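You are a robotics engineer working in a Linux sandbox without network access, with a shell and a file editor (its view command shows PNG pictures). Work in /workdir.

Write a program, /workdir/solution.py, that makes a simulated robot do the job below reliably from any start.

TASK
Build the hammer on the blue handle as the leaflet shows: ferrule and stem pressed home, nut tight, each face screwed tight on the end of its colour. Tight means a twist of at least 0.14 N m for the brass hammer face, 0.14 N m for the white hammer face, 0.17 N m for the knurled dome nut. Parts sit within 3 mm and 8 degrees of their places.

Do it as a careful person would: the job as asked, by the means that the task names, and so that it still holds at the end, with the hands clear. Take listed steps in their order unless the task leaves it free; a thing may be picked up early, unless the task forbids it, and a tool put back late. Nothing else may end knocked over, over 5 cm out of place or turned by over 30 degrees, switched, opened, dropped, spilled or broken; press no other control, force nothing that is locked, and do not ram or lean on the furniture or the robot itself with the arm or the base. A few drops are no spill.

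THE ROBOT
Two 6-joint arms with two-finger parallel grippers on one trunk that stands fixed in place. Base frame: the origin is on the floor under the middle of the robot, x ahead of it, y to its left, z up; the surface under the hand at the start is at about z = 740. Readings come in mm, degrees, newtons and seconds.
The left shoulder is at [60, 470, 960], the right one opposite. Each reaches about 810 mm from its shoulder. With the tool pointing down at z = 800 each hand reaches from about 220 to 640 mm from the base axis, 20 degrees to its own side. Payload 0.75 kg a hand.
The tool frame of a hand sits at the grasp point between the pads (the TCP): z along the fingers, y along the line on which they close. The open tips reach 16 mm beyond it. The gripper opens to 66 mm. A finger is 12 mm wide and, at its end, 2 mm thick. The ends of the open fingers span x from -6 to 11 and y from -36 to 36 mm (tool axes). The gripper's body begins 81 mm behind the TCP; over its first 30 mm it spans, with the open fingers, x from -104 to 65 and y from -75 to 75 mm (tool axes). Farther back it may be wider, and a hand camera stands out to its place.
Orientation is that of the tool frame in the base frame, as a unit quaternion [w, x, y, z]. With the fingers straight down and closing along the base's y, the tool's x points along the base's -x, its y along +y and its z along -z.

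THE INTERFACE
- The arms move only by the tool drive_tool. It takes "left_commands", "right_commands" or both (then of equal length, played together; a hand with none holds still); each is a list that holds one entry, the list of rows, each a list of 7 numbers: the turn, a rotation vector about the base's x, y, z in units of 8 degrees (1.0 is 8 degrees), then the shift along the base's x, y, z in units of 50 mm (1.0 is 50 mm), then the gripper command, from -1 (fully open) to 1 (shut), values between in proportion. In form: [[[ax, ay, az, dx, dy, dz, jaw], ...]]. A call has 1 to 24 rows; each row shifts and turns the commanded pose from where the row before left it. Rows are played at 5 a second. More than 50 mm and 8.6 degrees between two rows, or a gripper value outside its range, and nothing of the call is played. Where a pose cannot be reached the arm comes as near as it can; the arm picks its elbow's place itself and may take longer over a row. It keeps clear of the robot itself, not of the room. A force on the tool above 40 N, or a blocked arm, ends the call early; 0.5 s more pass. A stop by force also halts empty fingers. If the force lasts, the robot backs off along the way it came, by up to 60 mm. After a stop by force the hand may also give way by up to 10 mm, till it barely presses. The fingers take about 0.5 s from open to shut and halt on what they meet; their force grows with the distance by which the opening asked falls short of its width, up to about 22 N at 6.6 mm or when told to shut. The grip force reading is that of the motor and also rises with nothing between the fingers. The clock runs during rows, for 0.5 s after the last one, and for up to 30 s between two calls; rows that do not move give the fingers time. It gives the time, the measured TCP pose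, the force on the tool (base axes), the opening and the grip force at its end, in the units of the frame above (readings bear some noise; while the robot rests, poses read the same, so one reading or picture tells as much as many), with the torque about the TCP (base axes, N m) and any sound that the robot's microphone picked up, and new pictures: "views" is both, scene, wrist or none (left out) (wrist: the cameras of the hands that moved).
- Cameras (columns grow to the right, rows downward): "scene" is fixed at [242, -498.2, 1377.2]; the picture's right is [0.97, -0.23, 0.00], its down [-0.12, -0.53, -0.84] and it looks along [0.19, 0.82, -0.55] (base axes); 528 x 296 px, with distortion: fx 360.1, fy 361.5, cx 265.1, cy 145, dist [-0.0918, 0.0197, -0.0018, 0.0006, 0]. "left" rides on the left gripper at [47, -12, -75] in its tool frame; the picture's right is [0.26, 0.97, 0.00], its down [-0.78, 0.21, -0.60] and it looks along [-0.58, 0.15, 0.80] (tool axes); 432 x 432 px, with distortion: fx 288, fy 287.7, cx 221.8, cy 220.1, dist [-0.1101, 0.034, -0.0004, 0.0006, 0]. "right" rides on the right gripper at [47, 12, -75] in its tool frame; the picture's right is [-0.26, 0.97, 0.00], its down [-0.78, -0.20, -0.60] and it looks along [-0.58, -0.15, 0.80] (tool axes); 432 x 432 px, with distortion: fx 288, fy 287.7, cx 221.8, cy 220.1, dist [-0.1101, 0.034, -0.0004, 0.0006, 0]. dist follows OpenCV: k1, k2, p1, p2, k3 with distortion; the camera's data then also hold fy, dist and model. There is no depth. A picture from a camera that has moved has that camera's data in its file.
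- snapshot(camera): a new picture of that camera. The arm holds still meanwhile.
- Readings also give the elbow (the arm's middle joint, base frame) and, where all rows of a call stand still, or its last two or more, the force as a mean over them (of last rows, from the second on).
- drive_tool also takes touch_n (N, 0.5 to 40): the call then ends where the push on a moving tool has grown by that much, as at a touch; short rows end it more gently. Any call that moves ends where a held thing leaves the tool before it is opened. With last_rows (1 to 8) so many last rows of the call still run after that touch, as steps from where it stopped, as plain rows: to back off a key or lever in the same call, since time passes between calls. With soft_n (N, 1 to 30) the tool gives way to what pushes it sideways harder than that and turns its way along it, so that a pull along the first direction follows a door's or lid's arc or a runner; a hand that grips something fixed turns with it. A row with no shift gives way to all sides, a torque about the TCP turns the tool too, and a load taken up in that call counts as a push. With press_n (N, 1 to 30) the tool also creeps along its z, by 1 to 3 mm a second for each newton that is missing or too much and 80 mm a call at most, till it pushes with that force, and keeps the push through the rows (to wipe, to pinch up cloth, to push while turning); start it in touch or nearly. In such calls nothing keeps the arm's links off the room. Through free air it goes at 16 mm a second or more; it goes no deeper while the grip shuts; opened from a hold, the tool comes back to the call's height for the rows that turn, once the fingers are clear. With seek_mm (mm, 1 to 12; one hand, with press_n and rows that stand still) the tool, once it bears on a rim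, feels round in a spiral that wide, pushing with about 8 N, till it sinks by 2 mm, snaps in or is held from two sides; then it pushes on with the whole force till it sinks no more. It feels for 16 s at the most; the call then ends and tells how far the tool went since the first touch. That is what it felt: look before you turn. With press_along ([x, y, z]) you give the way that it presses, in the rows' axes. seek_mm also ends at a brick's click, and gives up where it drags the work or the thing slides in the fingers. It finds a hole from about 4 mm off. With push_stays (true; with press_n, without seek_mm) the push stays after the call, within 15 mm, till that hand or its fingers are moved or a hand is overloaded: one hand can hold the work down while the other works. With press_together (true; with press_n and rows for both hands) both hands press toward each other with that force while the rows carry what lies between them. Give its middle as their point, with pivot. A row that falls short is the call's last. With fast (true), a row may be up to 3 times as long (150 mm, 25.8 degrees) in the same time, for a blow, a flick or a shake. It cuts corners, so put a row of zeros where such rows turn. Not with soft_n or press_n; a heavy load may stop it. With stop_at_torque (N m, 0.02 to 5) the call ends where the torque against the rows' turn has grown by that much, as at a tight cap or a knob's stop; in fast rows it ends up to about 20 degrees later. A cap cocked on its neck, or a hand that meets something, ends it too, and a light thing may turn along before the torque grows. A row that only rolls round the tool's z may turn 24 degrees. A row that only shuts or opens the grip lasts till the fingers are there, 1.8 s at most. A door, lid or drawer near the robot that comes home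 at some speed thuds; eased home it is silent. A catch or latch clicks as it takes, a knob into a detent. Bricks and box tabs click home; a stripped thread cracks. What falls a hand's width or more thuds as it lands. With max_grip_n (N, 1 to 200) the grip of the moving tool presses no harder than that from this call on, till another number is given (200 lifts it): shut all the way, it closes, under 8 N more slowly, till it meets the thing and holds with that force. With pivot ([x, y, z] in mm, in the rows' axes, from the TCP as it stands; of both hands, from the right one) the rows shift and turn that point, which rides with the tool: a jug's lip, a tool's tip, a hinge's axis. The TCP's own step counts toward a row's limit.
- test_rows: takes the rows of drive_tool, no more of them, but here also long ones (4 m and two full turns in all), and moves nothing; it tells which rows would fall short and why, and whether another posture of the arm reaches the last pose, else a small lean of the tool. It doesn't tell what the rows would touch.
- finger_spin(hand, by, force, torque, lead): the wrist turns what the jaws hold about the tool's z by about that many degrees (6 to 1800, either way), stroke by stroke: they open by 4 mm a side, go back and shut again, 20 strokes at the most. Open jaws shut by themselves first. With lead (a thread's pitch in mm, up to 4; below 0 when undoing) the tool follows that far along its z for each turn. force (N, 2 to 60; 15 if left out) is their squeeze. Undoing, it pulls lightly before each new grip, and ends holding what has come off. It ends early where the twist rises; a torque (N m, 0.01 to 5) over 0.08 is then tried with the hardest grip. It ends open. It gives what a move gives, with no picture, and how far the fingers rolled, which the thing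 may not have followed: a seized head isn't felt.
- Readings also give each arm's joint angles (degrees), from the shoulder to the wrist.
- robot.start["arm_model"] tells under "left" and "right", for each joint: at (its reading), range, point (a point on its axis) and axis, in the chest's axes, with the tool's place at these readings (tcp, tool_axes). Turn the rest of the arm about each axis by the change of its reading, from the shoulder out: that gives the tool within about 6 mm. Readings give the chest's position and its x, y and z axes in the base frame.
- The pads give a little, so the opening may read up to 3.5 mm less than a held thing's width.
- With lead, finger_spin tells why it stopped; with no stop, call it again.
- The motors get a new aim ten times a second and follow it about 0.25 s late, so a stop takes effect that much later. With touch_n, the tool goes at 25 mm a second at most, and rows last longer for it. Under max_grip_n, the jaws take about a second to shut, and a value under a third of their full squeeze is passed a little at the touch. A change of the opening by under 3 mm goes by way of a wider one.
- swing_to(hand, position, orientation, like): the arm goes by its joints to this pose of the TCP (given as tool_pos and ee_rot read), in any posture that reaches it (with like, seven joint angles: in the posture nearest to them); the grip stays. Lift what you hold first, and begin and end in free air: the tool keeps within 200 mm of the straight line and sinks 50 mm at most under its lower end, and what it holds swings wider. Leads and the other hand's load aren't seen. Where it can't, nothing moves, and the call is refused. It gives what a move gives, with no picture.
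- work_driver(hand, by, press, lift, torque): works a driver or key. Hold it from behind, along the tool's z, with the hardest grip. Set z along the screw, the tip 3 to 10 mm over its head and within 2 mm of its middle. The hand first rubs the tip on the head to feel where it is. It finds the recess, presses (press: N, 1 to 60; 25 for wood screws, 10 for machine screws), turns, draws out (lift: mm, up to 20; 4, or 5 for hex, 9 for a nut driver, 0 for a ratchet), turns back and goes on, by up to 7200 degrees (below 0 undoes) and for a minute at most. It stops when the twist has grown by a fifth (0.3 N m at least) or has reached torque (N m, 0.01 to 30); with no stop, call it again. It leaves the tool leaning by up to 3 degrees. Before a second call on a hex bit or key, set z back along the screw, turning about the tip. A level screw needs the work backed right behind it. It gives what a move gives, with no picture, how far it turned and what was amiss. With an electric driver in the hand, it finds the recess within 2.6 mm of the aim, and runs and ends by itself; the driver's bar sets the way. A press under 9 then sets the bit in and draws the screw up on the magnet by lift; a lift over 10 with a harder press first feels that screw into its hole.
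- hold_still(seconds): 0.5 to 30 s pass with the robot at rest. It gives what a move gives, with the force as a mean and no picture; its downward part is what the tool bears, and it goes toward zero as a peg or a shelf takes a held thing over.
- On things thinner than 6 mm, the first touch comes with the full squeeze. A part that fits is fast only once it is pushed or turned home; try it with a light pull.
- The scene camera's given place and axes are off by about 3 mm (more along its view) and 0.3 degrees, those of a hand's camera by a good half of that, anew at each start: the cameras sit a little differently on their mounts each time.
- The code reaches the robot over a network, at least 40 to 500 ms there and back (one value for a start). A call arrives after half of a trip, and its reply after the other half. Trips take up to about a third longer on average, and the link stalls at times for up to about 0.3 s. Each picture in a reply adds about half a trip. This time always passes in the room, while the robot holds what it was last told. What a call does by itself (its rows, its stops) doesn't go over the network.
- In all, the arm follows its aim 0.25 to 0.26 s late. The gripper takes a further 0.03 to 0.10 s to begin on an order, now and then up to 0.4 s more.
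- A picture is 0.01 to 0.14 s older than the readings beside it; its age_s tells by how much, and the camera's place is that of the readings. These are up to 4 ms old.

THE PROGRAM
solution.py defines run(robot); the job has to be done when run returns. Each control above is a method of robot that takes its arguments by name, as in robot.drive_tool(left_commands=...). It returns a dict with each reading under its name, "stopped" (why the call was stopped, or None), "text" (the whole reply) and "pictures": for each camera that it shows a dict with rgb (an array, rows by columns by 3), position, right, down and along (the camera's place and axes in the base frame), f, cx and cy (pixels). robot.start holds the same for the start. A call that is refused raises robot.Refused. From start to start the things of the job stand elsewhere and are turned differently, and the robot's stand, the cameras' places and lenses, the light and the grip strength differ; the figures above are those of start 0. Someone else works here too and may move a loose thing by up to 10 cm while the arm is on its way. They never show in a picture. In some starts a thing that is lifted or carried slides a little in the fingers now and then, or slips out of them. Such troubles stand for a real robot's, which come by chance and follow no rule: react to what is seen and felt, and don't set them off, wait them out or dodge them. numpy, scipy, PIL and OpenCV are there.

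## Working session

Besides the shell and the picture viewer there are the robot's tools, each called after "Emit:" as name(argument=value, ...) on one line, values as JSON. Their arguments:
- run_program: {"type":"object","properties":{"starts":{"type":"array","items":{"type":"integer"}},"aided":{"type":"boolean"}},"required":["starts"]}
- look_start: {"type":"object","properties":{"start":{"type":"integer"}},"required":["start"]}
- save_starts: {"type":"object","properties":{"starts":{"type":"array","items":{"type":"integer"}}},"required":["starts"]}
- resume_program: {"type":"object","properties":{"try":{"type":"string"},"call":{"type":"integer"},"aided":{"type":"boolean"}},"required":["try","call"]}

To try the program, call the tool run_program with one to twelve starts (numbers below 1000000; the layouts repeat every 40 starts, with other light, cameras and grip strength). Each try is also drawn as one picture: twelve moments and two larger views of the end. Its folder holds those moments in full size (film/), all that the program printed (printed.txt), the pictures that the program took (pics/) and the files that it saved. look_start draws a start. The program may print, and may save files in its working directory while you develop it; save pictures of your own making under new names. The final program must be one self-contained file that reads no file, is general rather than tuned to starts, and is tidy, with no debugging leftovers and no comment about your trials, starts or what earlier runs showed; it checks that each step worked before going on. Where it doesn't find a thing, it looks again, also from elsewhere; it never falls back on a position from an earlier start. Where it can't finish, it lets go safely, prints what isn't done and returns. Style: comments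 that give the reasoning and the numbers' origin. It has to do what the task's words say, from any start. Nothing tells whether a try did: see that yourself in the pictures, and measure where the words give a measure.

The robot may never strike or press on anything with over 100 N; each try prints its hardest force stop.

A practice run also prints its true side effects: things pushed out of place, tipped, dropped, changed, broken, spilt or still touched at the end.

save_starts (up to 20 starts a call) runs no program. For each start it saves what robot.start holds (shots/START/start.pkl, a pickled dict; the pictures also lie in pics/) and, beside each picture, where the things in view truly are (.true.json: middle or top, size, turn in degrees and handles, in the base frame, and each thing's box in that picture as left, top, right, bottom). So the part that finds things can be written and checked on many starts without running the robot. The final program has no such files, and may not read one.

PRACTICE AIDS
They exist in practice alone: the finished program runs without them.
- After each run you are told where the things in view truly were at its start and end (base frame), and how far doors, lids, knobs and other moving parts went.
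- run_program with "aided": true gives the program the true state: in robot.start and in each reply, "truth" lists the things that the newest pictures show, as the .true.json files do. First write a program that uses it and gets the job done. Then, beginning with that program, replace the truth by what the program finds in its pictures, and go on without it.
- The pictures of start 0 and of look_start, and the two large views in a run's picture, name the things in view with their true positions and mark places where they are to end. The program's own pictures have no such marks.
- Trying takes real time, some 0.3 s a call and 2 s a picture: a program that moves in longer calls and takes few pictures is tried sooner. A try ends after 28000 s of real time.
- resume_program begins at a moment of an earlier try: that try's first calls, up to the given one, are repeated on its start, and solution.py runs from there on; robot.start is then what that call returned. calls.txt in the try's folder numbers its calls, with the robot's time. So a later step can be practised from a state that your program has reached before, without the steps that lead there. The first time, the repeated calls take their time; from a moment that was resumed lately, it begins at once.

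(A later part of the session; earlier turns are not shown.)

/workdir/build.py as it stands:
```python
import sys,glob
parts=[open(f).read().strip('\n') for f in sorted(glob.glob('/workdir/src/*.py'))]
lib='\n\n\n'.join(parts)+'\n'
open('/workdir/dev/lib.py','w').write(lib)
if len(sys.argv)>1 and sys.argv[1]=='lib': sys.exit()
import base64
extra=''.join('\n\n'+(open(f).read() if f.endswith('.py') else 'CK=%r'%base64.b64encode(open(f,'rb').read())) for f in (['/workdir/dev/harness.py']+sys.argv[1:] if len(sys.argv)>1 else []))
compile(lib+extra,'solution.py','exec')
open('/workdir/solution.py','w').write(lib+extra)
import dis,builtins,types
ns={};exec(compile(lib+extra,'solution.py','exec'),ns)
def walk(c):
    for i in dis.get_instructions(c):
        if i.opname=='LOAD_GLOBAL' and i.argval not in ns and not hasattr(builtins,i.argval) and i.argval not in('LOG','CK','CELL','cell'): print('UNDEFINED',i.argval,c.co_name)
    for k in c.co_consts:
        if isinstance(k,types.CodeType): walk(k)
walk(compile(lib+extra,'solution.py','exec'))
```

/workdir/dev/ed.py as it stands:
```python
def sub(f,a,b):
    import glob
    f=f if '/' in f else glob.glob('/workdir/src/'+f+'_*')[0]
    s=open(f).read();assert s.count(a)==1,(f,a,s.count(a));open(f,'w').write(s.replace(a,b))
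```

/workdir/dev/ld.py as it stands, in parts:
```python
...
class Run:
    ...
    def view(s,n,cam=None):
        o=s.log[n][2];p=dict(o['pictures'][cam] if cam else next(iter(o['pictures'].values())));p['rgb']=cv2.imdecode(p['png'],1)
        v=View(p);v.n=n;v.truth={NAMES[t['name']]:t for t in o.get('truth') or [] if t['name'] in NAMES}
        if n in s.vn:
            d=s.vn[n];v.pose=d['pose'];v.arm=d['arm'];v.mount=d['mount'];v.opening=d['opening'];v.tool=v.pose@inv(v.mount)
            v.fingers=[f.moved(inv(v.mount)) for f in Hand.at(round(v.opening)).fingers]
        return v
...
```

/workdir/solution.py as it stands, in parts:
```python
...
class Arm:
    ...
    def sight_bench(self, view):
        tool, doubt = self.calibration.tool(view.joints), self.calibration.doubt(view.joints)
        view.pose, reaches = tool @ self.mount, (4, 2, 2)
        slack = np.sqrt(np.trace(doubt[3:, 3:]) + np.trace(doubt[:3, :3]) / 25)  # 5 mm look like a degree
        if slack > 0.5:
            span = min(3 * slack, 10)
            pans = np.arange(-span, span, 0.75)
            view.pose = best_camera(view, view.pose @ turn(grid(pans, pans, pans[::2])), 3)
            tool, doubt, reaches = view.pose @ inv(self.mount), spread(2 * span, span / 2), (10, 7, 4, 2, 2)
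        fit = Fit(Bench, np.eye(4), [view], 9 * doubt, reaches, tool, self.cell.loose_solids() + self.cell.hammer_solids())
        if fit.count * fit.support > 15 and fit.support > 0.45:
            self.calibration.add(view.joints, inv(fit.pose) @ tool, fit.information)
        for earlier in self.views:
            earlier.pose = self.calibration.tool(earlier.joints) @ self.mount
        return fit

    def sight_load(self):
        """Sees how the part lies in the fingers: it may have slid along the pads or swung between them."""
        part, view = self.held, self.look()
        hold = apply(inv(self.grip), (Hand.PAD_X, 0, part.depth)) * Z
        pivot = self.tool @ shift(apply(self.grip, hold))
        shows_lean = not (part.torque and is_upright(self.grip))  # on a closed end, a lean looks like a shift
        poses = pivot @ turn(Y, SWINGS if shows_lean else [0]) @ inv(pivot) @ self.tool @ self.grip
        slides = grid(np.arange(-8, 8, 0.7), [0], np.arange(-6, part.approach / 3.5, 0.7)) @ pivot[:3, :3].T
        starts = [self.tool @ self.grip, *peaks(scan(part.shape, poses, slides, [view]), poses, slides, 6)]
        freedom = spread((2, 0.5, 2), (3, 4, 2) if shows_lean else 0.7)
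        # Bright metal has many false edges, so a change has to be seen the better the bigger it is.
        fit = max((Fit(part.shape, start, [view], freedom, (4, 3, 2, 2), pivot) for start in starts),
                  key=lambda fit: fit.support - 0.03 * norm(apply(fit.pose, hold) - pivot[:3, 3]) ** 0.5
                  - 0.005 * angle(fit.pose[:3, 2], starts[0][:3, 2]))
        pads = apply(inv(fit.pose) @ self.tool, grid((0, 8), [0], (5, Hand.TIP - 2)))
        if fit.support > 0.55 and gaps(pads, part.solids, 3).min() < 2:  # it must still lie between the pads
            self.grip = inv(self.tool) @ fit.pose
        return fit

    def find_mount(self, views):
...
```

```bash
cd /workdir && cat src/h_finding.py
```

```text
# ------------------------------------------------------------------------------------- finding

SURE, FAIR = 0.76, 0.6  # scores of a match: wrong parts stay below 0.7, and mostly below 0.6
BOARD_POINTS = grid(range(-125, 100, 25), range(-220, 221, 20), [0])


def floor_points(cell, spacing):
    """Where a loose part can lie: between the table's edge, the leaflet, the bottles and the cloths."""
    points = grid(np.arange(-180, 200, spacing), np.arange(-360, 370, spacing), [0])
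    points[:, 2] = cell.height(points)
    return points[gaps(points + 10 * Z, [Leaflet.solid.moved(cell.leaflet), Bench.handle, *Bench.fixtures], 20) > 5]


def heading(azimuth, elevation):
    return (turn(Z, azimuth) @ turn(Y, -np.asarray(elevation)))[..., :3, 0]


def viewpoints(arm, cameras):
    """The postures for those of the camera poses that the arm can take up well clear of everything."""
    postures = arm.calibration.joints(cameras.reshape(-1, 4, 4) @ inv(arm.mount))
    postures = postures[leeway(postures) > 3]
    solids = arm.cell.solids() + arm.other.solids() + [Bench.unseen for part in arm.cell.missing if part.shape is STEM]
    return postures[arm.clearance(postures, solids, WIDE_OPEN) >= Arm.TRAVEL_GAP] if len(postures) else postures


def calibrate(arm):
    """Looks at the bench from four postures that differ in every joint, so that the joints' errors come apart."""
    side = 1 if arm.name == "left" else -1
    for x, y, distance, elevation, azimuth, roll in ((-20, 90, 400, 75, 130, 0), (-20, 60, 350, 60, 150, 60),
                                                     (-30, 0, 380, 70, 100, -60), (-40, 130, 300, 88, 100, 100)):
        outward = heading(side * azimuth + np.array([-20, 0, 20]), elevation)
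        cameras = frame((x, side * y, 0) + distance * outward, -outward)[:, None] @ turn(Z, np.arange(0, 360, 20))
        postures = viewpoints(arm, cameras)
        if len(postures):
            arm.travel(postures[abs(postures[:, 5] - roll).argmin()])
            arm.snapshot()
    arm.find_mount(arm.views)
    for view in arm.views:
        arm.sight_bench(view)
    arm.cell.views += arm.views


def go_to_look(arm, targets, distances, elevations, worth):
    """Points the camera at one of the targets from where the picture is worth most, set against the way there."""
    cell, random, trial = arm.cell, arm.cell.random, copy(arm.views[-1])
    if not arm.other.held:
        cell.park(arm.other)
    trial.fingers, trial.screens = arm.fingers_in_view(WIDE_OPEN), cell.screens()

    def gain(posture):
        trial.pose = arm.calibration.tool(posture) @ arm.mount
        return worth(trial) / (3000 + sweep(posture, arm.joints))

    outward = heading(random.uniform(0, 360, 600), random.uniform(*elevations, 600))
    eyes = random.choice(targets, 600) + random.uniform(*distances, (600, 1)) * outward
    cameras = frame(eyes, -outward) @ turn(Z, random.uniform(0, 360, 600))
    arm.travel(max(viewpoints(arm, cameras), key=gain, default=cell.PARK[arm.name]))
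    if arm.jaw > -1 and not arm.held:
        arm.open(WIDE_OPEN)


def look_round(arm):
    """Takes three pictures of the places that have been seen least, those on and near the mat first."""
    cell = arm.cell
    points = floor_points(cell, 20) + 6 * Z
    for _ in range(3):
        wanted = 0.5 ** (sum(view.sees(points, cell.screens()) for view in cell.views) + Bench.mat.distance(points) / 70)
        go_to_look(arm, points, (280, 300), (60, 90),
                   lambda view: np.sum(wanted * view.sees(points) / norm(points - view.eye, axis=1) ** 3))
        cell.views.append(arm.look())


def look_closely(cell, spot):
    """Takes three pictures of the spot from nearby, each from another side."""
    arm, sides = min(cell.arms, key=lambda arm: norm(arm.calibration.shoulder[:3, 3] - spot)), [-Z]
    for _ in range(3):
        go_to_look(arm, [spot], (180, 260), (50, 85), lambda view: view.sees(spot + circle(20, 0, 12)[0]).mean()
                   * min(angle(view.eye - spot, np.array(sides)).min(), 45) / norm(view.eye - spot))
        cell.views.append(arm.look())
        sides.append(cell.views[-1].eye - spot)


def find_leaflet(cell):
    poses = [Leaflet.stood(155, yaw) for yaw in range(-6, 7, 2)]
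    offsets = grid(range(-30, 60, 2), range(-40, 41, 3), [0])
    start = peaks(scan(Leaflet, poses, offsets, cell.views), poses, offsets, 1)[0]
    fit = Fit(Leaflet, start, cell.views, spread((3, 5, 3), (0.5, 0.5, 2)), (4, 3, 2))
    if fit.support > 0.6:
        cell.leaflet = fit.pose


def roundness(view, points, radii=(10, 12.5, 15)):
    """How much of a ring of edges, of one of those radii, the picture shows round each point."""
    pixels, sizes, edges = view.project(points), np.outer(radii, view.focal[0] / apply(inv(view.pose), points)[:, 2]), []
    for a in np.radians(np.arange(0, 360, 22.5)):
        across = cv2.GaussianBlur(view.contours @ np.float32([np.cos(2 * a), np.sin(2 * a)]), (0, 0), 0.7).clip(0) ** 2
        u, v = np.rint(pixels + sizes[..., None] * (np.cos(a), np.sin(a))).clip(0, view.size - 1).astype(int).T
        edges.append(cv2.dilate(across, np.ones((3, 3)))[v, u].max(axis=1))
    return np.mean(edges, axis=0)


def glint(view, points):
    """How clear a narrow white highlight is at each point: bare steel has one, however it lies."""
    narrow = cv2.morphologyEx(view.rgb.min(axis=2), cv2.MORPH_TOPHAT, np.ones((7, 7)))
    u, v = np.rint(view.project(points)).astype(int).T
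    return cv2.dilate(narrow, np.ones((5, 5)))[v, u].clip(0, 80)


def likely_spots(cell, cue, count):
    """The free places where the pictures agree best on that cue."""
    points = (floor_points(cell, 3) + np.outer((7, 12, 17, 25, 33), Z)[:, None]).reshape(-1, 3)
    points = points[gaps(points, cell.screens() + cell.loose_solids() + cell.lids, 10) > 4]
    totals, counts = np.zeros((2, len(points)))
    for view in cell.views:
        seen = view.sees(points, cell.screens())
        totals[seen] += cue(view, points[seen])
        counts += seen
    scores = totals / (counts + 0.5)
    for _ in range(count):
        spot = points[scores.argmax()]
        scores[norm((points - spot)[:, :2], axis=1) < 20] = 0
        if gaps(spot, cell.loose_solids(), 10) > 4:
            yield spot


def views_of(cell, spot):
    """The nearest pictures that show the spot."""
    views = sorted((copy(view) for view in cell.views), key=lambda view: norm(view.eye - spot))
    for view in views:
        view.screens = [solid for solid in view.screens + cell.screens() if solid.hides(view.eye, spot, 70)]
    return [view for view in views if view.sees(spot[None])[0]][:6]


def shade(views, channel, points):
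    """By how much a colour channel is higher at the points than on the board, which shares their light."""
    steps = []
    for view in views:
        both = [view.project(some[view.sees(some)]) for some in (BOARD_POINTS, points)]
        if all(map(len, both)):
            steps += list(np.diff([np.percentile(sample(view.channels[channel], some[None]), 75) for some in both]))
    return np.median(steps or [0])


def miscolour(part, at, views):
    """By how much the colours speak against the part in that pose.

    Brass and copper are at least 0.3 redder than the board, steel and white no redder at all.
    White is at least 0.22 brighter than the board, steel at most 0.1.
    """
    if part.shape is HEAD:
        white, brass = (shade(views, REDDER, apply(at @ end, circle(11, -2, 16)[0])) for end in (WHITE_END, BRASS_END))
        return 0.15 * (white > brass)
    surface = apply(at, np.concatenate([circle(radius, z, int(radius) + 1)[0] for radius, z in part.shape.stations]))
    red, bright = (shade(views, channel, surface) - 0.15 for channel in (REDDER, BRIGHTER))
    if part.shape in (FERRULE, SLEEVE, BRASS_FACE):
        return max(-red, 0)
    return max(red, 0, {NUT: bright, WHITE_FACE: -bright}.get(part.shape, 0))


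def attitudes(shape):
    """The ways it can be turned, about 20 degrees apart, in one group for each tilt."""
    if shape is HEAD:
        return [turn(Z, np.arange(-90, 90, 15)) @ turn(Y, tilt) for tilt in (0, 90)]
    counts = {tilt: int(16 * np.sin(np.radians(tilt))) + 1 for tilt in np.linspace(0, 180, 9)}
    return [turn(Z, 360 * np.arange(count) / count) @ turn(Y, tilt) for tilt, count in counts.items()]


def best_of_scan(views, shape, poses, offsets):
    return peaks(scan(shape, poses, offsets, views[:5], 1.2), poses, offsets, 1)[0]


def guesses(cell, part, spot, views, thorough=False):
    """Rough poses in which the part could lie at the spot: the best for each tilt, or for every attitude."""
    steps, best = np.arange(-6, 7, 2), partial(best_of_scan, views)
    if part.shape is STEM:  # too long for coarse turns: first a piece of its shank, then the place along that
        shank = best(SHANK, shift(spot) @ np.concatenate(attitudes(SHANK)[:5]) @ shift(-15 * Z), grid(*[steps[1:-1]] * 3))
        shank = Fit(SHANK, shank, views, spread(3, 10), (4, 3, 2), shank @ shift(15 * Z)).pose
        slides = np.outer(np.arange(-80, 11, 1.5), shank[:3, 2])
        return [best(STEM, [shank], slides), best(STEM, [shank @ shift(30 * Z) @ turn(X, 180)], -slides),
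                best(STEM, [shift([*spot[:2], cell.height(spot)])], grid(steps, steps, [0]))]
    floors = cell.height(spot + circle(16, 0, 12)[0])  # at a step it may rest on either level or between them
    offsets = grid(steps, steps, np.arange(floors.min(), min(floors.max(), spot[2]) + 1, 2))
    groups = [shift(spot * (1, 1, 0)) @ poses @ shift(-part.middle) for poses in attitudes(part.shape)]
    return [best(part.shape, shift(-np.outer(apply(poses, part.skin)[..., 2].min(axis=1), Z)) @ poses, offsets)
            for poses in (np.concatenate(groups)[:, None] if thorough else groups)]


def unrest(cell, part, at):
    """By how many mm the part in that pose is sunk into something, or would have to tip till it bears on something."""
    points = apply(at, np.concatenate([solid.skin(2.5) for solid in part.solids]))
    room = gaps(points, cell.surroundings(cell.parts) + cell.hammer_solids(), 6)
    room = np.minimum(room, gaps(points, cell.loose_solids([part]), 6).clip(0))  # a neighbour may have been pushed aside
    sides = (points - apply(at, part.middle)) @ circle(1, 0, 8)[0].T > -3
    return max(-room.min(), *[room[side].min() for side in sides.T])


def bore_evidence(part, at, views):
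    """From -1 to 1: whether the sides where the bore opens show a dark hole and the others show none."""
    votes, sides = [0], [(-Z, 1), (Z, 1), (-X, -1), (X, -1)] if part.shape is HEAD else [(-Z, 1), (Z, -1)]
    for view, (outward, sign) in itertools.product(views, sides):
        side = at @ frame(part.middle + outward * part.shape.length / 2, outward)
        if unit(apply(inv(side), view.eye))[2] > 0.25:
            rings = view.project(apply(side, np.r_[circle(1.5, 0, 12)[0], circle(7.5, 0, 12)[0]]))
            hole, rim = np.median(sample(view.channels[BRIGHTER], rings.reshape(2, 12, 2)), axis=(1, 2))
            votes.append(sign * np.clip((rim - hole) / 0.2 - 1, -1, 1))
    return np.mean(votes)


def recognise(cell, part, spot, views, hunches=()):
    """How well the part explains what is at the spot (0.6 to 1 if it is that part), and its pose there."""
    def judged(start):
        fit = Fit(part.shape, start, views, spread(2, 12), (4, 3, 2, 2), start @ shift(part.middle))
        score = fit.support - 0.05 * max(unrest(cell, part, fit.pose) - 1.5, 0) - 0.12 * max(3 - len(views), 0)
        score -= 1.5 * max(0.2 - scan(part.shape, [fit.pose], np.zeros((1, 3)), views).max(), 0)  # mere clutter
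        score += 0.05 * (part.shape is FERRULE)  # some of its outline is lost in the shade of its bore
        if part.torque or part.shape is HEAD:
            score += 0.1 * bore_evidence(part, fit.pose, views) - 0.05
        return score - 1.5 * miscolour(part, fit.pose, views) if score > 0.2 else score, fit.pose

    if not views:
        return 0.0, shift(spot)
    best = max(map(judged, [*guesses(cell, part, spot, views), *hunches]), key=itemgetter(0))
    # A fit can catch on the edges of a highlight, above all on the nut's dome. So a fair one has all
    # other attitudes as its rivals, and is then searched round, either way up.
    if (hunches or part.shape is NUT) and 0.45 < best[0] < SURE + 0.06:
        best = max(best, *map(judged, guesses(cell, part, apply(best[1], part.middle), views, True)), key=itemgetter(0))
    nods, offsets = turn(grid((-5, 0, 5), (-5, 0, 5), [0])), grid(*[np.linspace(-4, 4, 7)] * 3)
    for flips in [turn(X, [0, 180])] * 2:
        if 0.2 < best[0] < SURE:
            around = best[1] @ shift(part.middle) @ nods @ flips[:, None] @ shift(-part.middle)
            best = max(best, *[judged(best_of_scan(views, part.shape, poses, offsets)) for poses in around], key=itemgetter(0))
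    return best


def find_parts(cell):
    """Looks through the pictures for the missing parts. A doubtful match counts only after a closer look."""
    def is_open(part, at):
        return part in cell.missing and gaps(apply(at, part.middle), cell.loose_solids(), 10) > 4

    def accept(matches, least):
        matches.sort(key=itemgetter(0), reverse=True)
        for score, at, part in matches:
            if score > least and is_open(part, at):
                either_way = part.shape in (FERRULE, HEAD)  # pictures do not tell their two ends apart
                part.pose = part.overturned(at) if either_way and at[2, 2] < 0 else at

    def match_far(part, spot, views):
        score, at = recognise(cell, part, spot, views)
        doubtful = part.shape is STEM and at[2, 2] < 0.9  # from afar, any straight edge can pass for a stem that lies
        return min(score, FAIR) if doubtful else score, at, part

    def match_near(part, at, count):
        spot = apply(at, part.middle)
        return (*recognise(cell, part, spot, views_of(cell, spot)[:count], [at]), part)

    far, near = [match_near(part, part.last_pose, 6) for part in cell.missing if part.last_pose is not None], []
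    for cue in (roundness, glint):
        for spot in likely_spots(cell, cue, 16 if len(cell.missing) > 2 else 40):
            views = views_of(cell, spot)
            far += [match_far(part, spot, views) for part in cell.missing if cue is roundness or part.shape is STEM]
            accept(far, SURE)
    for score, at, part in far:
        if score > 0.38 and is_open(part, at) and sum(match[2] is part for match in near) < 3:
            look_closely(cell, apply(at, part.middle))
            near.append(match_near(part, at, 5))
            accept(near, (SURE + FAIR) / 2)
    accept(near, FAIR)


def find_lids(cell):
    for spot in likely_spots(cell, partial(roundness, radii=[LID.radius]), 4):
        fit = Fit(LID, shift([*spot[:2], TABLE_Z]), views_of(cell, spot) or cell.views, spread((4, 4, 0.5), 0.5), (6, 4, 2))
        if fit.support > 0.48 and gaps(fit.pose[:3, 3], cell.lids + [Bench.board], 30) > 20:
            cell.lids.append(Solid.cylinder(LID.radius + 0.5, (TABLE_Z, TABLE_Z + LID.length), *fit.pose[:2, 3]))


def locate(cell, part):
    """Finds what is missing in new pictures, and keeps looking from elsewhere if this part is among it."""
    for count in range(3):
        if part in cell.missing or cell.missing and not count:
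            del cell.views[:-14]
            for arm in cell.arms:
                look_round(arm)
            find_parts(cell)
    if part in cell.missing:
        for other in cell.loose:  # it may have been taken for one of these
            cell.forget(other)
        part.mounted = all(other.mounted for other in cell.parts[:cell.parts.index(part)])  # or be on the hammer after all
        raise Trouble(f"the {part.name} is nowhere to be seen")


def still_there(cell, part, view):
    """Corrects the part's place by the picture. Tells whether it and its neighbours lie as they were thought to."""
    before, missing, view = apply(part.pose, part.middle), cell.missing, copy(view)
    screens = view.screens + cell.screens()
    for other in cell.loose:
        view.screens = screens + cell.loose_solids([other])
        fit = search_near(other.shape, other.pose, [view], spread((2.5, 2.5, 0.3), (0.5, 0.5, 3)),
                          shift(apply(other.pose, other.middle)))
        if fit.count > 50 and fit.support < (0.42 if other is part else 0.25):
            cell.forget(other)
        elif other is part:
            part.pose = fit.pose
    return cell.missing == missing and norm(apply(part.pose, part.middle) - before) < 4


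def survey(cell):
    """Calibrates both arms and finds what lies about."""
    for arm in cell.arms[::-1]:
        cell.park(arm)
    for arm in cell.arms[::-1]:
        cell.park(arm.other)
        calibrate(arm)
        find_leaflet(cell)
        look_round(arm)
        if len(arm.calibration.sightings) < 4:
            raise Trouble(f"the {arm.name} camera does not make out the bench")
    find_lids(cell)
    find_parts(cell)
```

```bash
cd /workdir && cat src/i_handling.py src/j_mounting.py
```

```text
# ------------------------------------------------------------------------------------ handling

PUT_DOWN_COST, HAND_OVER_COST = 3.0, 4.0
HOVER = 22  # the gap from which a part is brought to the hammer
LIFT = 45  # clears the lip, the block and the parts that lie low
SINK = 9  # so much nearer than to other things the fingertips may come to the floor

Grasp = namedtuple("Grasp", "cost arm grip opening")


def turner(cell, part):
    """The arm that screws the part on: the one that its end faces, or the nearer one if it faces up."""
    end = apply(cell.hammer @ part.seat, 400 * Z)
    return min(cell.arms, key=lambda arm: norm(arm.calibration.shoulder[:3, 3] - end))


def best_seat(arm, part, grip):
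    """The cost of mounting the part with this grip, and the part's pose on the hammer that suits best."""
    seats, pitch = arm.cell.hammer @ part.seat @ part.rolls[::2], pitch_of(grip)
    if (pitch > (56 if not part.torque else 35 if part.shape is NUT else 9)
            or norm(apply(inv(grip), (Hand.PAD_X, 0, part.depth))[:2]) > 12
            or part.torque and arm is not turner(arm.cell, part)):
        return np.inf, None
    home = seats @ inv(grip)
    way = np.array([seats @ shift((part.ledges[0] + HOVER) * Z) @ inv(grip), home, home @ shift(-part.approach * Z)])
    costs = arm.awkwardness(way, arm.cell.surroundings([part]), part.width + 12) + (pitch / 24) ** 2
    if part.torque:  # the wrist should have its whole roll ahead of it
        costs += (arm.calibration.joints(home)[:, 5] + 180) / 200
    return costs.min(), seats[costs.argmin()]


def later_costs(cell, part):
    """For each arm and each of the part's grips: the cost of mounting it at once, and by the best detour."""
    direct = {arm: np.array([best_seat(arm, part, grip)[0] if cost == 0 else np.inf
                             for grip, cost in zip(part.grips, part.grip_costs)]) for arm in cell.arms}
    pitches, regrasp = pitch_of(part.grips), PUT_DOWN_COST + np.min([*direct.values()])
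    # An arm that cannot mount the part has to set it down far off, and a hand that leans reaches farther.
    leaning = {arm: pitches / 50 if np.isfinite(direct[arm].min()) else pitches / 25 - 1 for arm in cell.arms}
    return direct, {arm: np.where(is_upright(part.grips), regrasp + leaning[arm] ** 2,
                                  HAND_OVER_COST + min(direct[arm.other][pitches.argmin()], regrasp)) for arm in cell.arms}


def best_grasp(cell, part, pose, later, solids, every=1):
    """The best way to take the part from that pose, given what each arm's grips cost later on."""
    best = Grasp(np.inf, None, None, None)
    for these, margin, arm in itertools.product((part.grip_costs < 1, part.grip_costs >= 1), (9, 6, 4, 2.5), later):
        costs = later[arm] + part.grip_costs + risk(margin)
        these = these & (costs < best.cost)
        grips = (part.grips[these, None] @ part.rolls[::every]).reshape(-1, 4, 4)
        tools = pose @ inv(grips)
        lean = angle(tools[:, :3, 2], -Z)
        costs = np.repeat(costs[these], len(part.rolls[::every])) + (lean / 60) ** 2
        tips = apply(tools, grid((-1.2, 8.6), (-part.width / 2, part.width / 2), [Hand.TIP]))
        hopeful = (costs < best.cost) & (lean < 62) & np.all(tips[..., 2] > cell.height(tips) + 0.3, axis=-1)
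        if hopeful.any():
            tools, opening = tools[hopeful], part.widest + 2 * margin
            way = np.array([tools @ shift(-back * Z) for back in (part.approach, 18, 0)] + [shift(LIFT * Z) @ tools])
            costs = costs[hopeful] + arm.awkwardness(way, solids, opening)
            if costs.min() < best.cost:
                best = Grasp(costs.min(), arm, grips[hopeful][costs.argmin()], opening)
    return best


def plan_grasp(cell, part, hammer, at_once=True, but=()):
    direct, detour = later_costs(cell, part)
    later = {arm: np.minimum(direct[arm], detour[arm]) if at_once else detour[arm] for arm in cell.arms}
    return best_grasp(cell, part, part.pose, later, cell.surroundings([part, *but], SINK) + hammer)


def take(arm, part, tool):
    """Comes on along the fingers to that pose and shuts them on the part."""
    start, opening, tip = arm.tool, arm.opening, Hand.TIP * Z
    clear = tool @ shift((22 - part.approach) * Z)
    arm.glide(clear)
    arm.settle(tip, clear @ shift(tip), np.clip((opening - part.widest) / 6, 1, 2.5), 4)
    arm.glide(tool @ shift(-2 * Z), 5, free=False)
    if norm(arm.place(tip, tool)[0] - tip) < 9:
        arm.settle(tip, tool @ shift(tip), 1.0, 1.0)
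    miss = norm(arm.place(tip, tool)[0] - tip)
    if miss < 5:
        arm.open(0)
        if part.width - 5 < arm.opening < part.widest + 4:
            arm.held, arm.grip = part, inv(arm.tool) @ part.pose
            arm.grip[1, 3] = (inv(tool) @ part.pose)[1, 3]  # the fingers draw it to their middle
            return
    found = f"stopped {miss:.0f} mm short of" if miss >= 5 else f"shut to {arm.opening:.0f} mm on"
    part.mishaps += 1
    if not part.mounted:
        arm.cell.forget(part)
    arm.open(opening)
    arm.glide(start)
    raise Trouble(f"the {arm.name} hand {found} the {part.name}")


def pick(cell, part, at_once=True):
    """Lifts the part from where it lies, after a last look from just above it."""
    for arm in cell.arms:
        if arm.held:
            put_down(arm)
    for _ in range(4):
        locate(cell, part)
        _, arm, grip, opening = plan_grasp(cell, part, cell.hammer_solids(), at_once)
        if arm is None:
            cell.forget(part)
            raise Trouble(f"neither hand can get at the {part.name}")
        cell.park(arm.other)
        arm.open(opening)
        arm.travel(part.pose @ inv(grip) @ shift(-part.approach * Z))
        if still_there(cell, part, arm.look()):
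            take(arm, part, part.pose @ inv(grip))
            arm.glide(shift(LIFT * Z) @ arm.tool)
            arm.sight_load()
            return arm
    raise Trouble(f"the {part.name} is never where it was seen")


def place_for(arm):
    """A pose on the board for the part in the hand, upright if the grip allows, where it can be taken well in its turn."""
    cell, part = arm.cell, arm.held
    places = grid(np.arange(BOARD[0][0] + 30, LIP[0][0], 18), np.arange(BOARD[1][0] + 30, BOARD[1][1] - 29, 18), [0])
    attitude = turn(X, 180) @ arm.grip  # under a hand that points straight down
    axis = Z if is_upright(arm.grip) else -Z if pitch_of(arm.grip) > 136 else attitude[:3, 2] * (1, 1, 0)
    attitude = frame(0 * Z, axis, attitude[:3, 0] * (1, 1, 99)) @ shift(-part.middle)
    attitude = shift(-apply(attitude, part.skin)[:, 2].min() * Z) @ attitude
    poses = (shift(places)[:, None] @ turn(Z, np.arange(0, 360, 30)) @ attitude).reshape(-1, 4, 4)
    tools = poses @ inv(arm.grip)
    way = np.array([shift(LIFT * Z) @ tools, tools, tools @ shift(-part.approach * Z)])
    room = gaps(apply(poses, part.skin), [Bench.rest, *Bench.fixtures, *cell.loose_solids()], 50).min(axis=1)
    costs = arm.awkwardness(way, cell.surroundings([], SINK) + cell.hammer_solids(), part.widest + 14)
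    costs += np.where(room > 12, risk(room / 3), np.inf)  # its neighbours need room for the fingers too
    costs += (poses[:, 0, 3] / 150) ** 2  # away from the bench's edge
    solids, (direct, detour) = cell.surroundings([], SINK) + cell.hammer_solids(part), later_costs(cell, part)
    some = [k for k in costs.reshape(-1, 12).argmin(axis=1) + np.arange(0, len(costs), 12) if np.isfinite(costs[k])]
    if not some:
        raise Trouble(f"there is no place to stand the {part.name}")
    # Failing a good place, one will do from which the arm that mounts the part can fetch it nearer.
    mounter = min(direct, key=lambda arm: direct[arm].min())
    for later in (direct, {mounter: np.where(is_upright(part.grips) & (part.grip_costs == 0), detour[mounter], np.inf)}):
        totals = [costs[k] + min(best_grasp(cell, part, poses[k], later, solids, 4).cost, 99) for k in some]
        if min(totals) < 20:
            break
    return poses[some[np.argmin(totals)]]


def put_down(arm):
    part, place = arm.held, place_for(arm)
    arm.cell.park(arm.other)
    arm.travel(shift(LIFT * Z) @ place @ inv(arm.grip))
    arm.sight_load()
    arm.glide(shift(5 * Z) @ place @ inv(arm.grip))
    arm.advance(arm.grip[:3, 3], shift(place[:3, 3]), -3)
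    arm.release()
    part.pose = place


def hand_over(giver):
    """The other hand takes the part from above, with its fingers between those of the giver."""
    cell, taker, part = giver.cell, giver.other, giver.held
    if part.shape is HEAD and pitch_of(giver.grip) < 80:
        giver.grip = part.overturned(giver.grip)  # its top and bottom are alike
    meetings, hands = giver.grip @ inv(part.take_overs), [Hand.at(round(width)) for width in (part.width, part.widest + 14)]
    room = np.min([gaps(apply(at, a.skin[0]), b.solids, 10).min(axis=1)
                   for a, b, at in itertools.product(hands, hands, (meetings, inv(meetings)))], axis=0)
    grip = part.take_overs[np.argmax(room - abs(meetings[:, 1, 1]))]
    middle = apply(inv(cell.bench), cell.random.uniform((280, -80, 820), (480, 80, 1100), (6000, 3)))
    poses = pose(Rotation.random(len(middle), cell.random).as_matrix(), middle)
    gives, takes, back = poses @ inv(giver.grip), poses @ inv(grip), shift(-part.approach * Z)
    costs = (giver.awkwardness(np.array([gives, gives @ back]), cell.solids(), WIDE_OPEN)
             + taker.awkwardness(np.array([takes @ back, takes]), cell.solids(), WIDE_OPEN)
             + middle[:, 2] / 200 + (middle[:, 0] / 120) ** 2)  # low and over the board, in case it falls
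    for k in costs.argsort()[:min(50, np.isfinite(costs).sum())]:
        if taker.clearance(taker.calibration.joints(takes[k]), giver.solids(giver.calibration.joints(gives[k]))[-2:]) > 20:
            break
    else:
        raise Trouble(f"the hands cannot meet to pass the {part.name}")
    giver.travel(gives[k])
    giver.sight_load()
    part.pose = giver.tool @ giver.grip
    taker.open(part.widest + 18)
    taker.travel(part.pose @ inv(grip) @ back)
    view = taker.look()
    view.screens = [solid.moved(giver.tool) for solid in Hand.at(round(giver.opening)).fingers]
    fit = search_near(part.shape, part.pose, [view], spread(2, 1.5))
    if fit.support > 0.5:
        part.pose = fit.pose
    take(taker, part, part.pose @ inv(grip))
    giver.release()
    cell.park(giver)
    taker.sight_load()


def bars_the_way(cell, other, part):
    if other.pose is None or part.pose is None or cell.holder_of(part) or norm((other.pose - part.pose)[:3, 3]) > 80:
        return False
    with_it, without = (plan_grasp(cell, part, cell.hammer_solids(), but=but).cost for but in ([], [other]))
    return with_it > without + 4 * PUT_DOWN_COST


def fetch(cell, part):
    """Gives the arm that holds the part, once one holds it so that it can be mounted."""
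    if part.mishaps > 1 and cell.holder_of(part):  # it may lie in the fingers quite otherwise than it seems
        put_down(cell.holder_of(part))
        cell.forget(part)
    for other in cell.parts:
        if other is not part and not other.mounted and bars_the_way(cell, other, part):
            move_aside(cell, other)
    for _ in range(8):
        arm = cell.holder_of(part) or pick(cell, part)
        if not is_upright(arm.grip):
            hand_over(arm)
        elif best_seat(arm, part, arm.grip)[0] < np.min([*later_costs(cell, part)[0].values()]) + PUT_DOWN_COST + 2:
            return arm
        else:
            put_down(arm)
    raise Trouble(f"no hand gets a good grip on the {part.name}")


def move_aside(cell, part):
    arm = cell.holder_of(part) or pick(cell, part, at_once=False)
    if not is_upright(arm.grip):
        hand_over(arm)
    put_down(cell.holder_of(part))


def lay_ready(cell, part):
    """Moves a part now if the growing hammer would bar the way to it."""
    if cell.holder_of(part) or part.pose is not None and (
            plan_grasp(cell, part, cell.hammer_solids(part)).cost
            > plan_grasp(cell, part, cell.hammer_solids(), at_once=False).cost + 1):
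        move_aside(cell, part)
# ------------------------------------------------------------------------------------ mounting

HOME = 2.4  # the 3 mm that the task allows, less the error of a picture


def ends_swapped(hammer, at, view):
    """Whether the head shows brass, which is about 0.8 redder than white, on the end that was taken for the white one."""
    head, shades = dict(hammer.members)[HEAD], []
    for end in (WHITE_END, BRASS_END):
        band = apply(head @ end, circle(12.9, -2, 36)[0])
        band = apply(at, band[~hammer.hides(apply(inv(at), view.eye), band)])
        pixels = view.project(band[view.sees(band)])
        shades.append(np.median(sample(view.channels[REDDER], pixels[None])) if len(pixels) > 8 else np.nan)
    return bool(shades[0] - shades[1] > 0.35)


def sight_hammer(arm, but=None):
    """Sees how the hammer leans and how far it has spun in its block. Gives the picture."""
    cell, view = arm.cell, copy(arm.look())
    view.screens = view.screens + [solid.moved(arm.tool) for solid in arm.load]
    members = [(part.shape, part.place) for part in (cell.handle, *cell.parts)
               if part.mounted and (part is not but or part.shape is HEAD)]  # the head alone shows the spin
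    spins = HEAD in dict(members) and arm.other.held is not cell.flats  # a mere touch can spin it far
    poses = cell.hammer @ turn(Z, np.arange(-90, 90, 6) if spins else np.arange(-15, 16, 5) if HEAD in dict(members) else [0])
    offsets = grid(np.arange(-12, 12.1, 0.8), np.arange(-12, 12.1, 0.8), [0])
    starts = [cell.hammer, *peaks(scan(Group(members[-2:]), poses, offsets, [view]), poses, offsets, 4)]
    # Left alone it stands upright in its hole; a hand can lean it, about a point halfway up that hole.
    lean = 2 if arm.other.held and arm.other.held.mounted else 0.2
    fit = max((Fit(Group(members), turn(Z, untwist(start)[5]), [view], spread(0.4, (lean, lean, 10)),
                   (4, 3, 2, 2), shift(20 * Z), first=start) for start in starts),
              key=lambda fit: fit.support - 0.003 * min(abs(untwist(inv(cell.hammer) @ fit.pose)[5]), 30))
    if fit.count > 100 and fit.support < 0.15:  # it gives at least 0.3 even where it is half hidden
        raise Trouble("the handle is not seen in its block")
    if fit.support > 0.35:
        cell.hammer = fit.pose @ turn(Z, 180 * (spins and ends_swapped(Group(members), fit.pose, view)))
    view.fit = fit
    return view


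def sight_gap(cell, part, view, gaps_tried):
    """How far the part is seen to be from its seat, and how well: 0.5 to 0.9, and 0.3 to 0.55 if it is not there."""
    seat = cell.hammer @ part.seat
    poses = seat @ shift(np.outer(gaps_tried, Z))
    starts = [cell.hammer @ part.place, *peaks(scan(part.shape, poses, np.zeros((1, 3)), [view]), poses, np.zeros((1, 3)), 3)]
    fits = [Fit(part.shape, start, [view], spread((0.3, 0.3, 3), 0.5), (4, 3, 2, 2)) for start in starts]
    # The leaflet's print behind the hammer has edges everywhere, so their direction has to count too.
    scores = [(fit.support / 2 + scan(part.shape, [fit.pose], grid(*[(-0.5, 0, 0.5)] * 3), [view]).max())
              * min(fit.count / 60, 1) for fit in fits]
    return (inv(seat) @ fits[np.argmax(scores)].pose)[2, 3], max(scores)


def is_home(cell, part):
    """Measures the part's gap from the side. A picture that does not show it home is backed by two more."""
    seat, sightings, sides = cell.hammer @ part.seat, [], [-Z]
    spot = apply(seat, part.middle)
    arm = min(cell.arms, key=lambda arm: norm(arm.tool[:3, 3] - spot))
    for _ in range(3):
        go_to_look(arm, [spot], (160, 180), (0, 70), lambda view: np.sin(np.radians(angle(view.eye - spot, seat[:3, 2]))) ** 2
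                   * min(angle(view.eye - spot, np.array(sides)).min(), 30))
        view = sight_hammer(arm, part)
        sides.append(view.eye - spot)
        gap, support = sight_gap(cell, part, view, np.arange(-2, part.ledges[0] + 4, 0.7))
        if support > 0.45 + 0.06 * min(part.mishaps, 2):
            sightings.append(gap)
            part.gap = max(np.median(sightings), 0)
            if part.gap < HOME:
                return True
    if not sightings:
        cell.forget(part)
        raise Trouble(f"the {part.name} is not seen on the hammer")
    return False


def seat_for(arm, part, grip):
    cost, seat = best_seat(arm, part, grip)
    if not np.isfinite(cost):
        raise Trouble(f"the {part.name} cannot be put on as it lies in the {arm.name} hand")
    return seat


def bring(arm):
    """Takes the part in the hand to just before the hammer. Gives its pose on the seat."""
    cell, part = arm.cell, arm.held
    seat = inv(cell.hammer) @ seat_for(arm, part, arm.grip)
    arm.travel(cell.hammer @ seat @ shift((part.ledges[0] + HOVER) * Z) @ inv(arm.grip))
    arm.sight_load()
    sight_hammer(arm)
    if not (part.torque or part.mishaps):
        # Left alone it stands within 1 mm of its hole's middle. That is surer than a picture in which the part hides it.
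        cell.hammer = np.eye(4)
    seat = cell.hammer @ seat
    arm.glide(seat @ shift((part.ledges[0] + 5) * Z) @ inv(arm.grip), 5)
    arm.settle(arm.grip[:3, 3], seat @ shift((part.ledges[0] + 5) * Z), 0.8, 3.5)
    return seat


def pass_ledge(arm, seat, ledge):
    """Pecks at an edge, ever wider round the aim, till the part has sunk past it."""
    foot = arm.grip[:3, 3]
    if arm.level(foot, seat) > ledge + 8:
        arm.glide(seat @ shift((ledge + 3) * Z) @ inv(arm.grip), 5, free=False)
    for count in range(16):
        before = arm.level(foot, seat)
        arm.advance(foot, seat, min(before, ledge + 1) - 7)  # about 5 N if it catches
        if arm.level(foot, seat) > max(before - 1.2, ledge - 5):
            arm.peck(foot, seat @ shift([*arm.cell.random.normal(0, min(0.15 * count, 1.4), 2), 0]), 13)
        if arm.level(foot, seat) < ledge - 5:
            return
    arm.held.mishaps += 1
    raise Trouble(f"the {arm.held.name} does not go on")


def is_fast(cell):
    """Whether all press fits so far hold: each snaps as it takes, and pops if it comes loose again."""
    return cell.sounds.count("snap") - cell.sounds.count("pop") >= sum(part.snaps and part.mounted for part in cell.parts)


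def press_home(arm, point, seat):
    """Presses ever harder till the fits have snapped. Parts slide in the fingers from about 15 N on."""
    for newtons in (5, 9, 13):
        if not is_fast(arm.cell):
            arm.push(point, seat, newtons)
    arm.push(point, seat, 0)


def lower(arm, seat):
    """Takes the part in the hand down onto its seat, and lets go of it there."""
    part, foot = arm.held, arm.grip[:3, 3]
    for ledge in part.ledges:
        if arm.level(foot, seat) > ledge - 5:
            pass_ledge(arm, seat, ledge)
    part.mounted, part.mishaps = True, 0
    if arm.level(foot, seat) > 9:
        arm.glide(seat @ shift(3 * Z) @ inv(arm.grip), 5, free=False)
    arm.advance(foot, seat, -4)
    press_home(arm, foot, seat)
    part.gap = 0.0
    if part.shape is FERRULE and not is_fast(arm.cell):
        # Its two ends look nearly alike, but it takes hold only with the right one first.
        steady(arm.other, arm.cell.handle, part)  # or else the handle might come out of its block with it
        part.mounted, arm.grip = False, part.overturned(arm.grip)
        raise Trouble("the ferrule does not snap, so it is turned over")
    arm.release()


def retake(cell, part):
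    """Grips a part again that is on the hammer but not home. Gives the arm and the part's pose on the seat."""
    costs = later_costs(cell, part)[0]
    arm = min(costs, key=lambda arm: costs[arm].min())
    grip = part.grips[costs[arm].argmin()]
    seat = inv(cell.hammer) @ seat_for(arm, part, grip)
    cell.park(arm.other)
    arm.travel(cell.hammer @ seat @ shift(part.gap * Z) @ inv(grip) @ shift(-part.approach * Z))
    arm.open(part.widest + 14)
    sight_hammer(arm)
    part.pose = cell.hammer @ seat @ shift(part.gap * Z)
    take(arm, part, part.pose @ inv(grip))
    return arm, cell.hammer @ seat


def slide_on(cell, part):
    """Puts the part on, and presses it again till it is seen to be home and, if it is a press fit, heard to be fast."""
    if not part.mounted:
        arm = fetch(cell, part)
        cell.park(arm.other)
        lower(arm, bring(arm))
    elif not is_home(cell, part) or not is_fast(cell):
        lower(*retake(cell, part))
    if not is_home(cell, part) or not is_fast(cell):
        raise Trouble(f"the {part.name} is {part.gap:.1f} mm from its seat, {'fast' if is_fast(cell) else 'with no snap'}")
```

```bash
cd /workdir && cat src/k_screwing.py
```

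```text
# ------------------------------------------------------------------------------------ screwing
# The handle spins freely in its block, so one hand steadies the hammer while the other turns.

FULL_ROLL = 160
# Fingers that slip round a part which is home walk off it within some 100 degrees.
SHORT_ROLL = 35


def spin_posture(arm, part):
    """The posture with the wrist's axis through the part, and its lean: as much as the arm's reach calls for."""
    place = arm.cell.hammer @ part.place
    point, axis, leans = apply(place, part.hold), place[:3, 2], np.arange(0, 25, 0.5)
    hinge = unit(np.cross(axis, arm.calibration.shoulder[:3, 3] - point))
    tools = shift(point) @ turn(hinge, leans) @ frame(0 * Z, -axis) @ shift(-part.depth * Z)
    postures = arm.calibration.joints(tools @ twist(arm.calibration.error[12:])) * (1, 1, 1, 1, 1, 0)
    # With the elbow straighter than this, the scatter of its aim grows to several millimetres of height.
    first = np.argmax((leeway(postures) > 0) & (postures[:, 2] > 36))
    return postures[first], leans[first]


def steady(arm, hold, part):
    """Takes hold of the hammer, clear of the room that the other hand sweeps as it turns the part."""
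    cell, opening = arm.cell, hold.width + 24
    if arm.held is hold:
        return
    if not arm.other.held:
        cell.park(arm.other)
    work = arm.other.calibration.tool(spin_posture(arm.other, part)[0])
    room = [Solid.cylinder(*size).moved(work) for size in ((55, (-70, -5)), (85, (-92, -68)), (118, (-170, -92)))]
    tools = cell.hammer @ hold.seat @ inv(hold.grips)
    costs = arm.awkwardness(np.array([tools @ shift(-back * Z) for back in (hold.approach, 30, 0)]),
                            cell.surroundings() + arm.other.solids() + room, opening)
    if not np.isfinite(costs.min()):
        raise Trouble(f"the {arm.name} hand cannot get at the {hold.name}")
    arm.travel(tools[costs.argmin()] @ shift(-hold.approach * Z))
    arm.open(opening)
    sight_hammer(arm)
    # Fingers that shut on the flats a little askew bring the head back in line with the arms.
    hold.pose = cell.hammer @ turn(Z, -untwist(cell.hammer)[5].clip(-10, 10)) @ hold.seat
    take(arm, hold, hold.pose @ inv(hold.grips[costs.argmin()]))
    cell.hammer = hold.pose @ inv(hold.seat)


def inspect_load(arm):
    """Has the other hand see from the side how the part leans in the fingers."""
    part, start = arm.held, arm.tool @ arm.grip
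    hand = [solid.moved(arm.tool) for solid in Hand.at(round(arm.opening)).solids]
    pivot = arm.tool @ shift(apply(arm.grip, part.hold))
    go_to_look(arm.other, [pivot[:3, 3]], (150, 190), (0, 75), lambda view: view.sees(apply(start, part.skin), hand).mean()
               * (1 - unit(apply(inv(start), view.eye))[2] ** 2) ** 2 / norm(view.eye - pivot[:3, 3]))
    view = copy(arm.other.look())
    view.screens = hand + arm.cell.hammer_solids()
    poses, offsets = pivot @ turn(Y, SWINGS) @ inv(pivot) @ start, grid(*[np.arange(-8, 8.1, 0.7)] * 2, [0]) @ view.pose[:3, :3].T
    fit = max((Fit(part.shape, start, [view], spread(4, (2, 8, 2)), (4, 3, 2, 2), pivot, first=first)
               for first in [start, *peaks(scan(part.shape, poses, offsets, [view]), poses, offsets, 6)]),
              key=lambda fit: fit.support - 0.004 * norm(fit.move[3:]))
    # With little of the bench in view that camera's aim is 2 degrees off, so only a clear lean counts, and no shift.
    if fit.support > 0.55 and fit.count > 25 and abs(fit.move[4]) > 4:
        arm.grip = inv(arm.tool) @ pivot @ turn(Y, fit.move[4]) @ inv(pivot) @ start
    return fit


def first_turn(arm, seat):
    """Turns the part about its own axis as far as the arm can: by the wrist alone, unless the hand leans."""
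    if pitch_of(arm.grip) < 9:
        arm.roll(FULL_ROLL - arm.command[5])
    else:
        postures = arm.calibration.joints(seat @ turn(Z, -np.arange(0, 200, 5)) @ inv(seat) @ arm.tool)
        slack = leeway(postures)
        arm.follow(postures[np.cumprod(slack > min(slack[0], 0) - 2) > 0], free=False)


def holds_on(arm, seat):
    """Pulls lightly at the part. The steadying hand yields, so what tells is the distance between the hands."""
    foot, command = arm.grip[:3, 3], arm.command
    before = norm(apply(inv(arm.other.tool) @ arm.tool, foot))
    arm.advance(foot, seat, arm.level(foot, seat) + 9)
    if norm(apply(inv(arm.other.tool) @ arm.tool, foot)) > before + 3:
        return False
    arm.play(np.linspace(arm.command, command, 4)[1:], rest=2)
    arm.push(foot, seat, 0)
    return True


def start_thread(arm):
    """Sets the part on the plain tip of its thread and turns it, till a light pull no longer takes it off."""
    cell, part = arm.cell, arm.held
    for count in range(3):
        seat = bring(arm) @ shift([*cell.random.normal(0, 0.4 * count, 2), 0])
        foot, start = arm.grip[:3, 3], arm.joints[5]
        arm.advance(foot, seat, part.ledges[0] - 5)
        for _ in range(3):
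            if arm.level(foot, seat) > part.ledges[0] - 1:
                arm.peck(foot, seat, 8)
        arm.push(foot, seat, 2.5)
        part.mounted, part.gap = True, part.thread
        first_turn(arm, seat)
        part.gap -= part.lead * (arm.joints[5] - start) / 360
        if holds_on(arm, seat):
            part.mishaps = 0
            return
        part.mounted = False
        arm.glide(seat @ shift(15 * Z) @ inv(seat) @ arm.tool)
    part.mishaps += 1
    raise Trouble(f"the {part.name} does not take on its thread")


def regrip(arm, part, roll, aside, idle=None):
    """Lets go of the part, rolls the wrist back to that angle, and grips it again where it is seen.

    To the list idle it adds what the torque reads while the wrist rolls forward with nothing in the hand.
    """
    cell, tips, level = arm.cell, np.array([aside, 0, Hand.TIP]), max(part.gap + 3, 4.5)
    clear = 12 if part.shape is NUT else level  # round the nut, the fingertips pass over the head
    posture = np.r_[spin_posture(arm, part)[0][:5], roll]
    if arm.held is part:
        arm.open(part.width + 14)
        arm.settle(Hand.TIP * Z, cell.hammer @ part.seat @ shift(clear * Z), 3, 3)
        arm.roll(roll - arm.command[5])
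    else:
        arm.travel(arm.calibration.tool(posture) @ shift(-part.approach * Z))
        arm.open(part.width + 14)
        sight_hammer(arm)
        arm.held, posture = part, np.r_[spin_posture(arm, part)[0][:5], roll]
    tool = arm.calibration.tool(posture)
    if angle(tool[:3, 2], arm.tool[:3, 2]) > 2.5 or norm(tool[:3, 3] - arm.tool[:3, 3]) > 20:
        arm.glide(tool @ shift((part.gap - clear) * Z), 5)
    for _ in range(0 if idle is None or len(idle) > 5 else 3):
        arm.roll(4, rest=0)
        idle.append(arm.resistance)
    sight_hammer(arm)
    arm.settle(tips, cell.hammer @ part.seat @ shift(level * Z), 1.2, 1.5)
    arm.open(0)
    if abs(arm.opening - part.width) > 4:
        raise Trouble(f"the {arm.name} hand shut to {arm.opening:.0f} mm on the {part.name}")


def run_down(arm, nut):
    """Turns the nut till it clamps the head. The stem then creeps round in the handle, and the head shows it."""
    cell, closed = arm.cell, 0
    for _ in range(60):
        # A hand that leans rides up and down on the nut as it rolls, which also calls for short strokes.
        reach = SHORT_ROLL if nut.gap < 1.5 else 45 if spin_posture(arm, nut)[1] > 7 else FULL_ROLL
        before = cell.hammer
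        regrip(arm, nut, -reach, 1.5)
        nut.gap = (nut.gap + sight_gap(cell, nut, arm.views[-1], np.arange(-2, 10, 0.7))[0]) / 2
        closed += nut.gap < 0.6
        if closed > 6 or closed > 1 and untwist(inv(before) @ cell.hammer)[5] < -3:
            return
        try:
            arm.roll(2 * reach)
        except Stopped:
            if nut.gap < 1.8:
                return
        nut.gap = max(nut.gap - nut.lead * reach / 180, 0)
    raise Trouble("the nut does not come down")


def square_up(arm, nut):
    """Spins the whole hammer by its nut till the head lies across the board, where both hands can get at it."""
    for _ in range(6):
        yaw = untwist(arm.cell.hammer)[5].clip(-2 * SHORT_ROLL, 2 * SHORT_ROLL)
        if abs(yaw) < 10:
            break
        if arm.other.held:
            arm.other.release()
        regrip(arm, nut, -yaw / 2, 1.5)
        arm.roll(yaw)
        arm.cell.hammer = arm.cell.hammer @ turn(Z, -yaw)
        sight_hammer(arm)


def tighten(arm, part):
    """Turns the part in small steps while it feels the torque. Tells whether the part has proved tight."""
    reach = SHORT_ROLL if part.shape is NUT else FULL_ROLL
    idle, peaks = [], []
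    for _ in range(14):
        step, slow_steps, peak = 4, 8 * (part.gap < 0.5 or any(np.array(peaks[-1:]) > 1)), 0.0
        regrip(arm, part, -reach, 2.0, idle)
        while arm.command[5] + step < reach + 5 and peak < 2 * part.torque and (slow_steps or peak < part.torque):
            try:
                arm.roll(step, rest=0)
            except Stopped:
                break
            part.gap = max(part.gap - part.lead * step / 360, 0)
            torque = arm.resistance - np.percentile(idle, 70)
            # Once the part is home the torque grows by 0.01 N m a degree, till the fingers slip near 0.3 N m.
            slow_steps = 7 if torque >= part.torque > peak else max(slow_steps - 1, 0)
            step, peak = 4 if slow_steps else 18, max(peak, torque)
        peaks.append(peak / part.torque)
        # The thread's own friction is in the reading too, so the measure has to be passed well and repeatedly.
        if any(len(peaks) >= times and min(peaks[-times:]) >= factor for times, factor in ((2, 1.9), (3, 1.5), (5, 1.15))):
            return True
    return False


def screw_on(cell, part):
    """Screws the part on till it is felt to be tight and seen to be home."""
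    is_nut, arm = part.shape is NUT, turner(cell, part)
    if part.mounted:
        is_home(cell, part)
    else:
        fetch(cell, part)
        cell.park(arm.other)
        arm.travel(seat_for(arm, part, arm.grip) @ shift((part.ledges[0] + HOVER) * Z) @ inv(arm.grip))
        if is_nut:  # its band is too short to keep it square between the pads
            inspect_load(arm)
        steady(arm.other, cell.handle if is_nut else cell.flats, part)
        start_thread(arm)
    if is_nut:
        steady(arm.other, cell.handle, part)
        run_down(arm, part)
        square_up(arm, part)
        arm.release()
    steady(arm.other, cell.flats, part)
    tight = tighten(arm, part)
    if is_nut and not is_fast(cell):
        press_home(arm, Hand.TIP * Z, cell.hammer)
    arm.release()
    cell.park(arm.other)
    if not is_home(cell, part) or not tight:
        raise Trouble(f"the {part.name} is {part.gap:.1f} mm from its seat and {'feels' if tight else 'does not feel'} tight")
```

```bash
cd /workdir && python3 - <<'E'
import sys; sys.path.insert(0,'dev')
from ed import sub
sub('j',"    view.fit = fit\n","    view.fit = fit  # DEV\n")
sub('k',"inv(pivot) @ start\n    return fit\n","inv(pivot) @ start\n    return fit  # DEV\n")
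sub('e',"earlier.joints) @ self.mount\n        return fit\n","earlier.joints) @ self.mount\n        return fit  # DEV\n")
sub('e',"self.grip = inv(self.tool) @ fit.pose\n        return fit\n","self.grip = inv(self.tool) @ fit.pose\n        return fit  # DEV\n")
sub('/workdir/build.py',"import base64\n","if len(sys.argv)==1: lib=''.join(l for l in lib.splitlines(True) if '# DEV' not in l)\nimport base64\n")
E
python3 build.py && grep -c DEV solution.py; cp solution.py dev/final_v1.py; python3 build.py dev/x17.py; free -m; du -sh runs; df -h /workdir | tail -1
```

```text
0
               total        used        free      shared  buff/cache   available
Mem:            3984         413        3276          13         543        3571
Swap:              0           0           0
5.5G	runs
/dev/vda        252G  7.3G   74G   9% /
```

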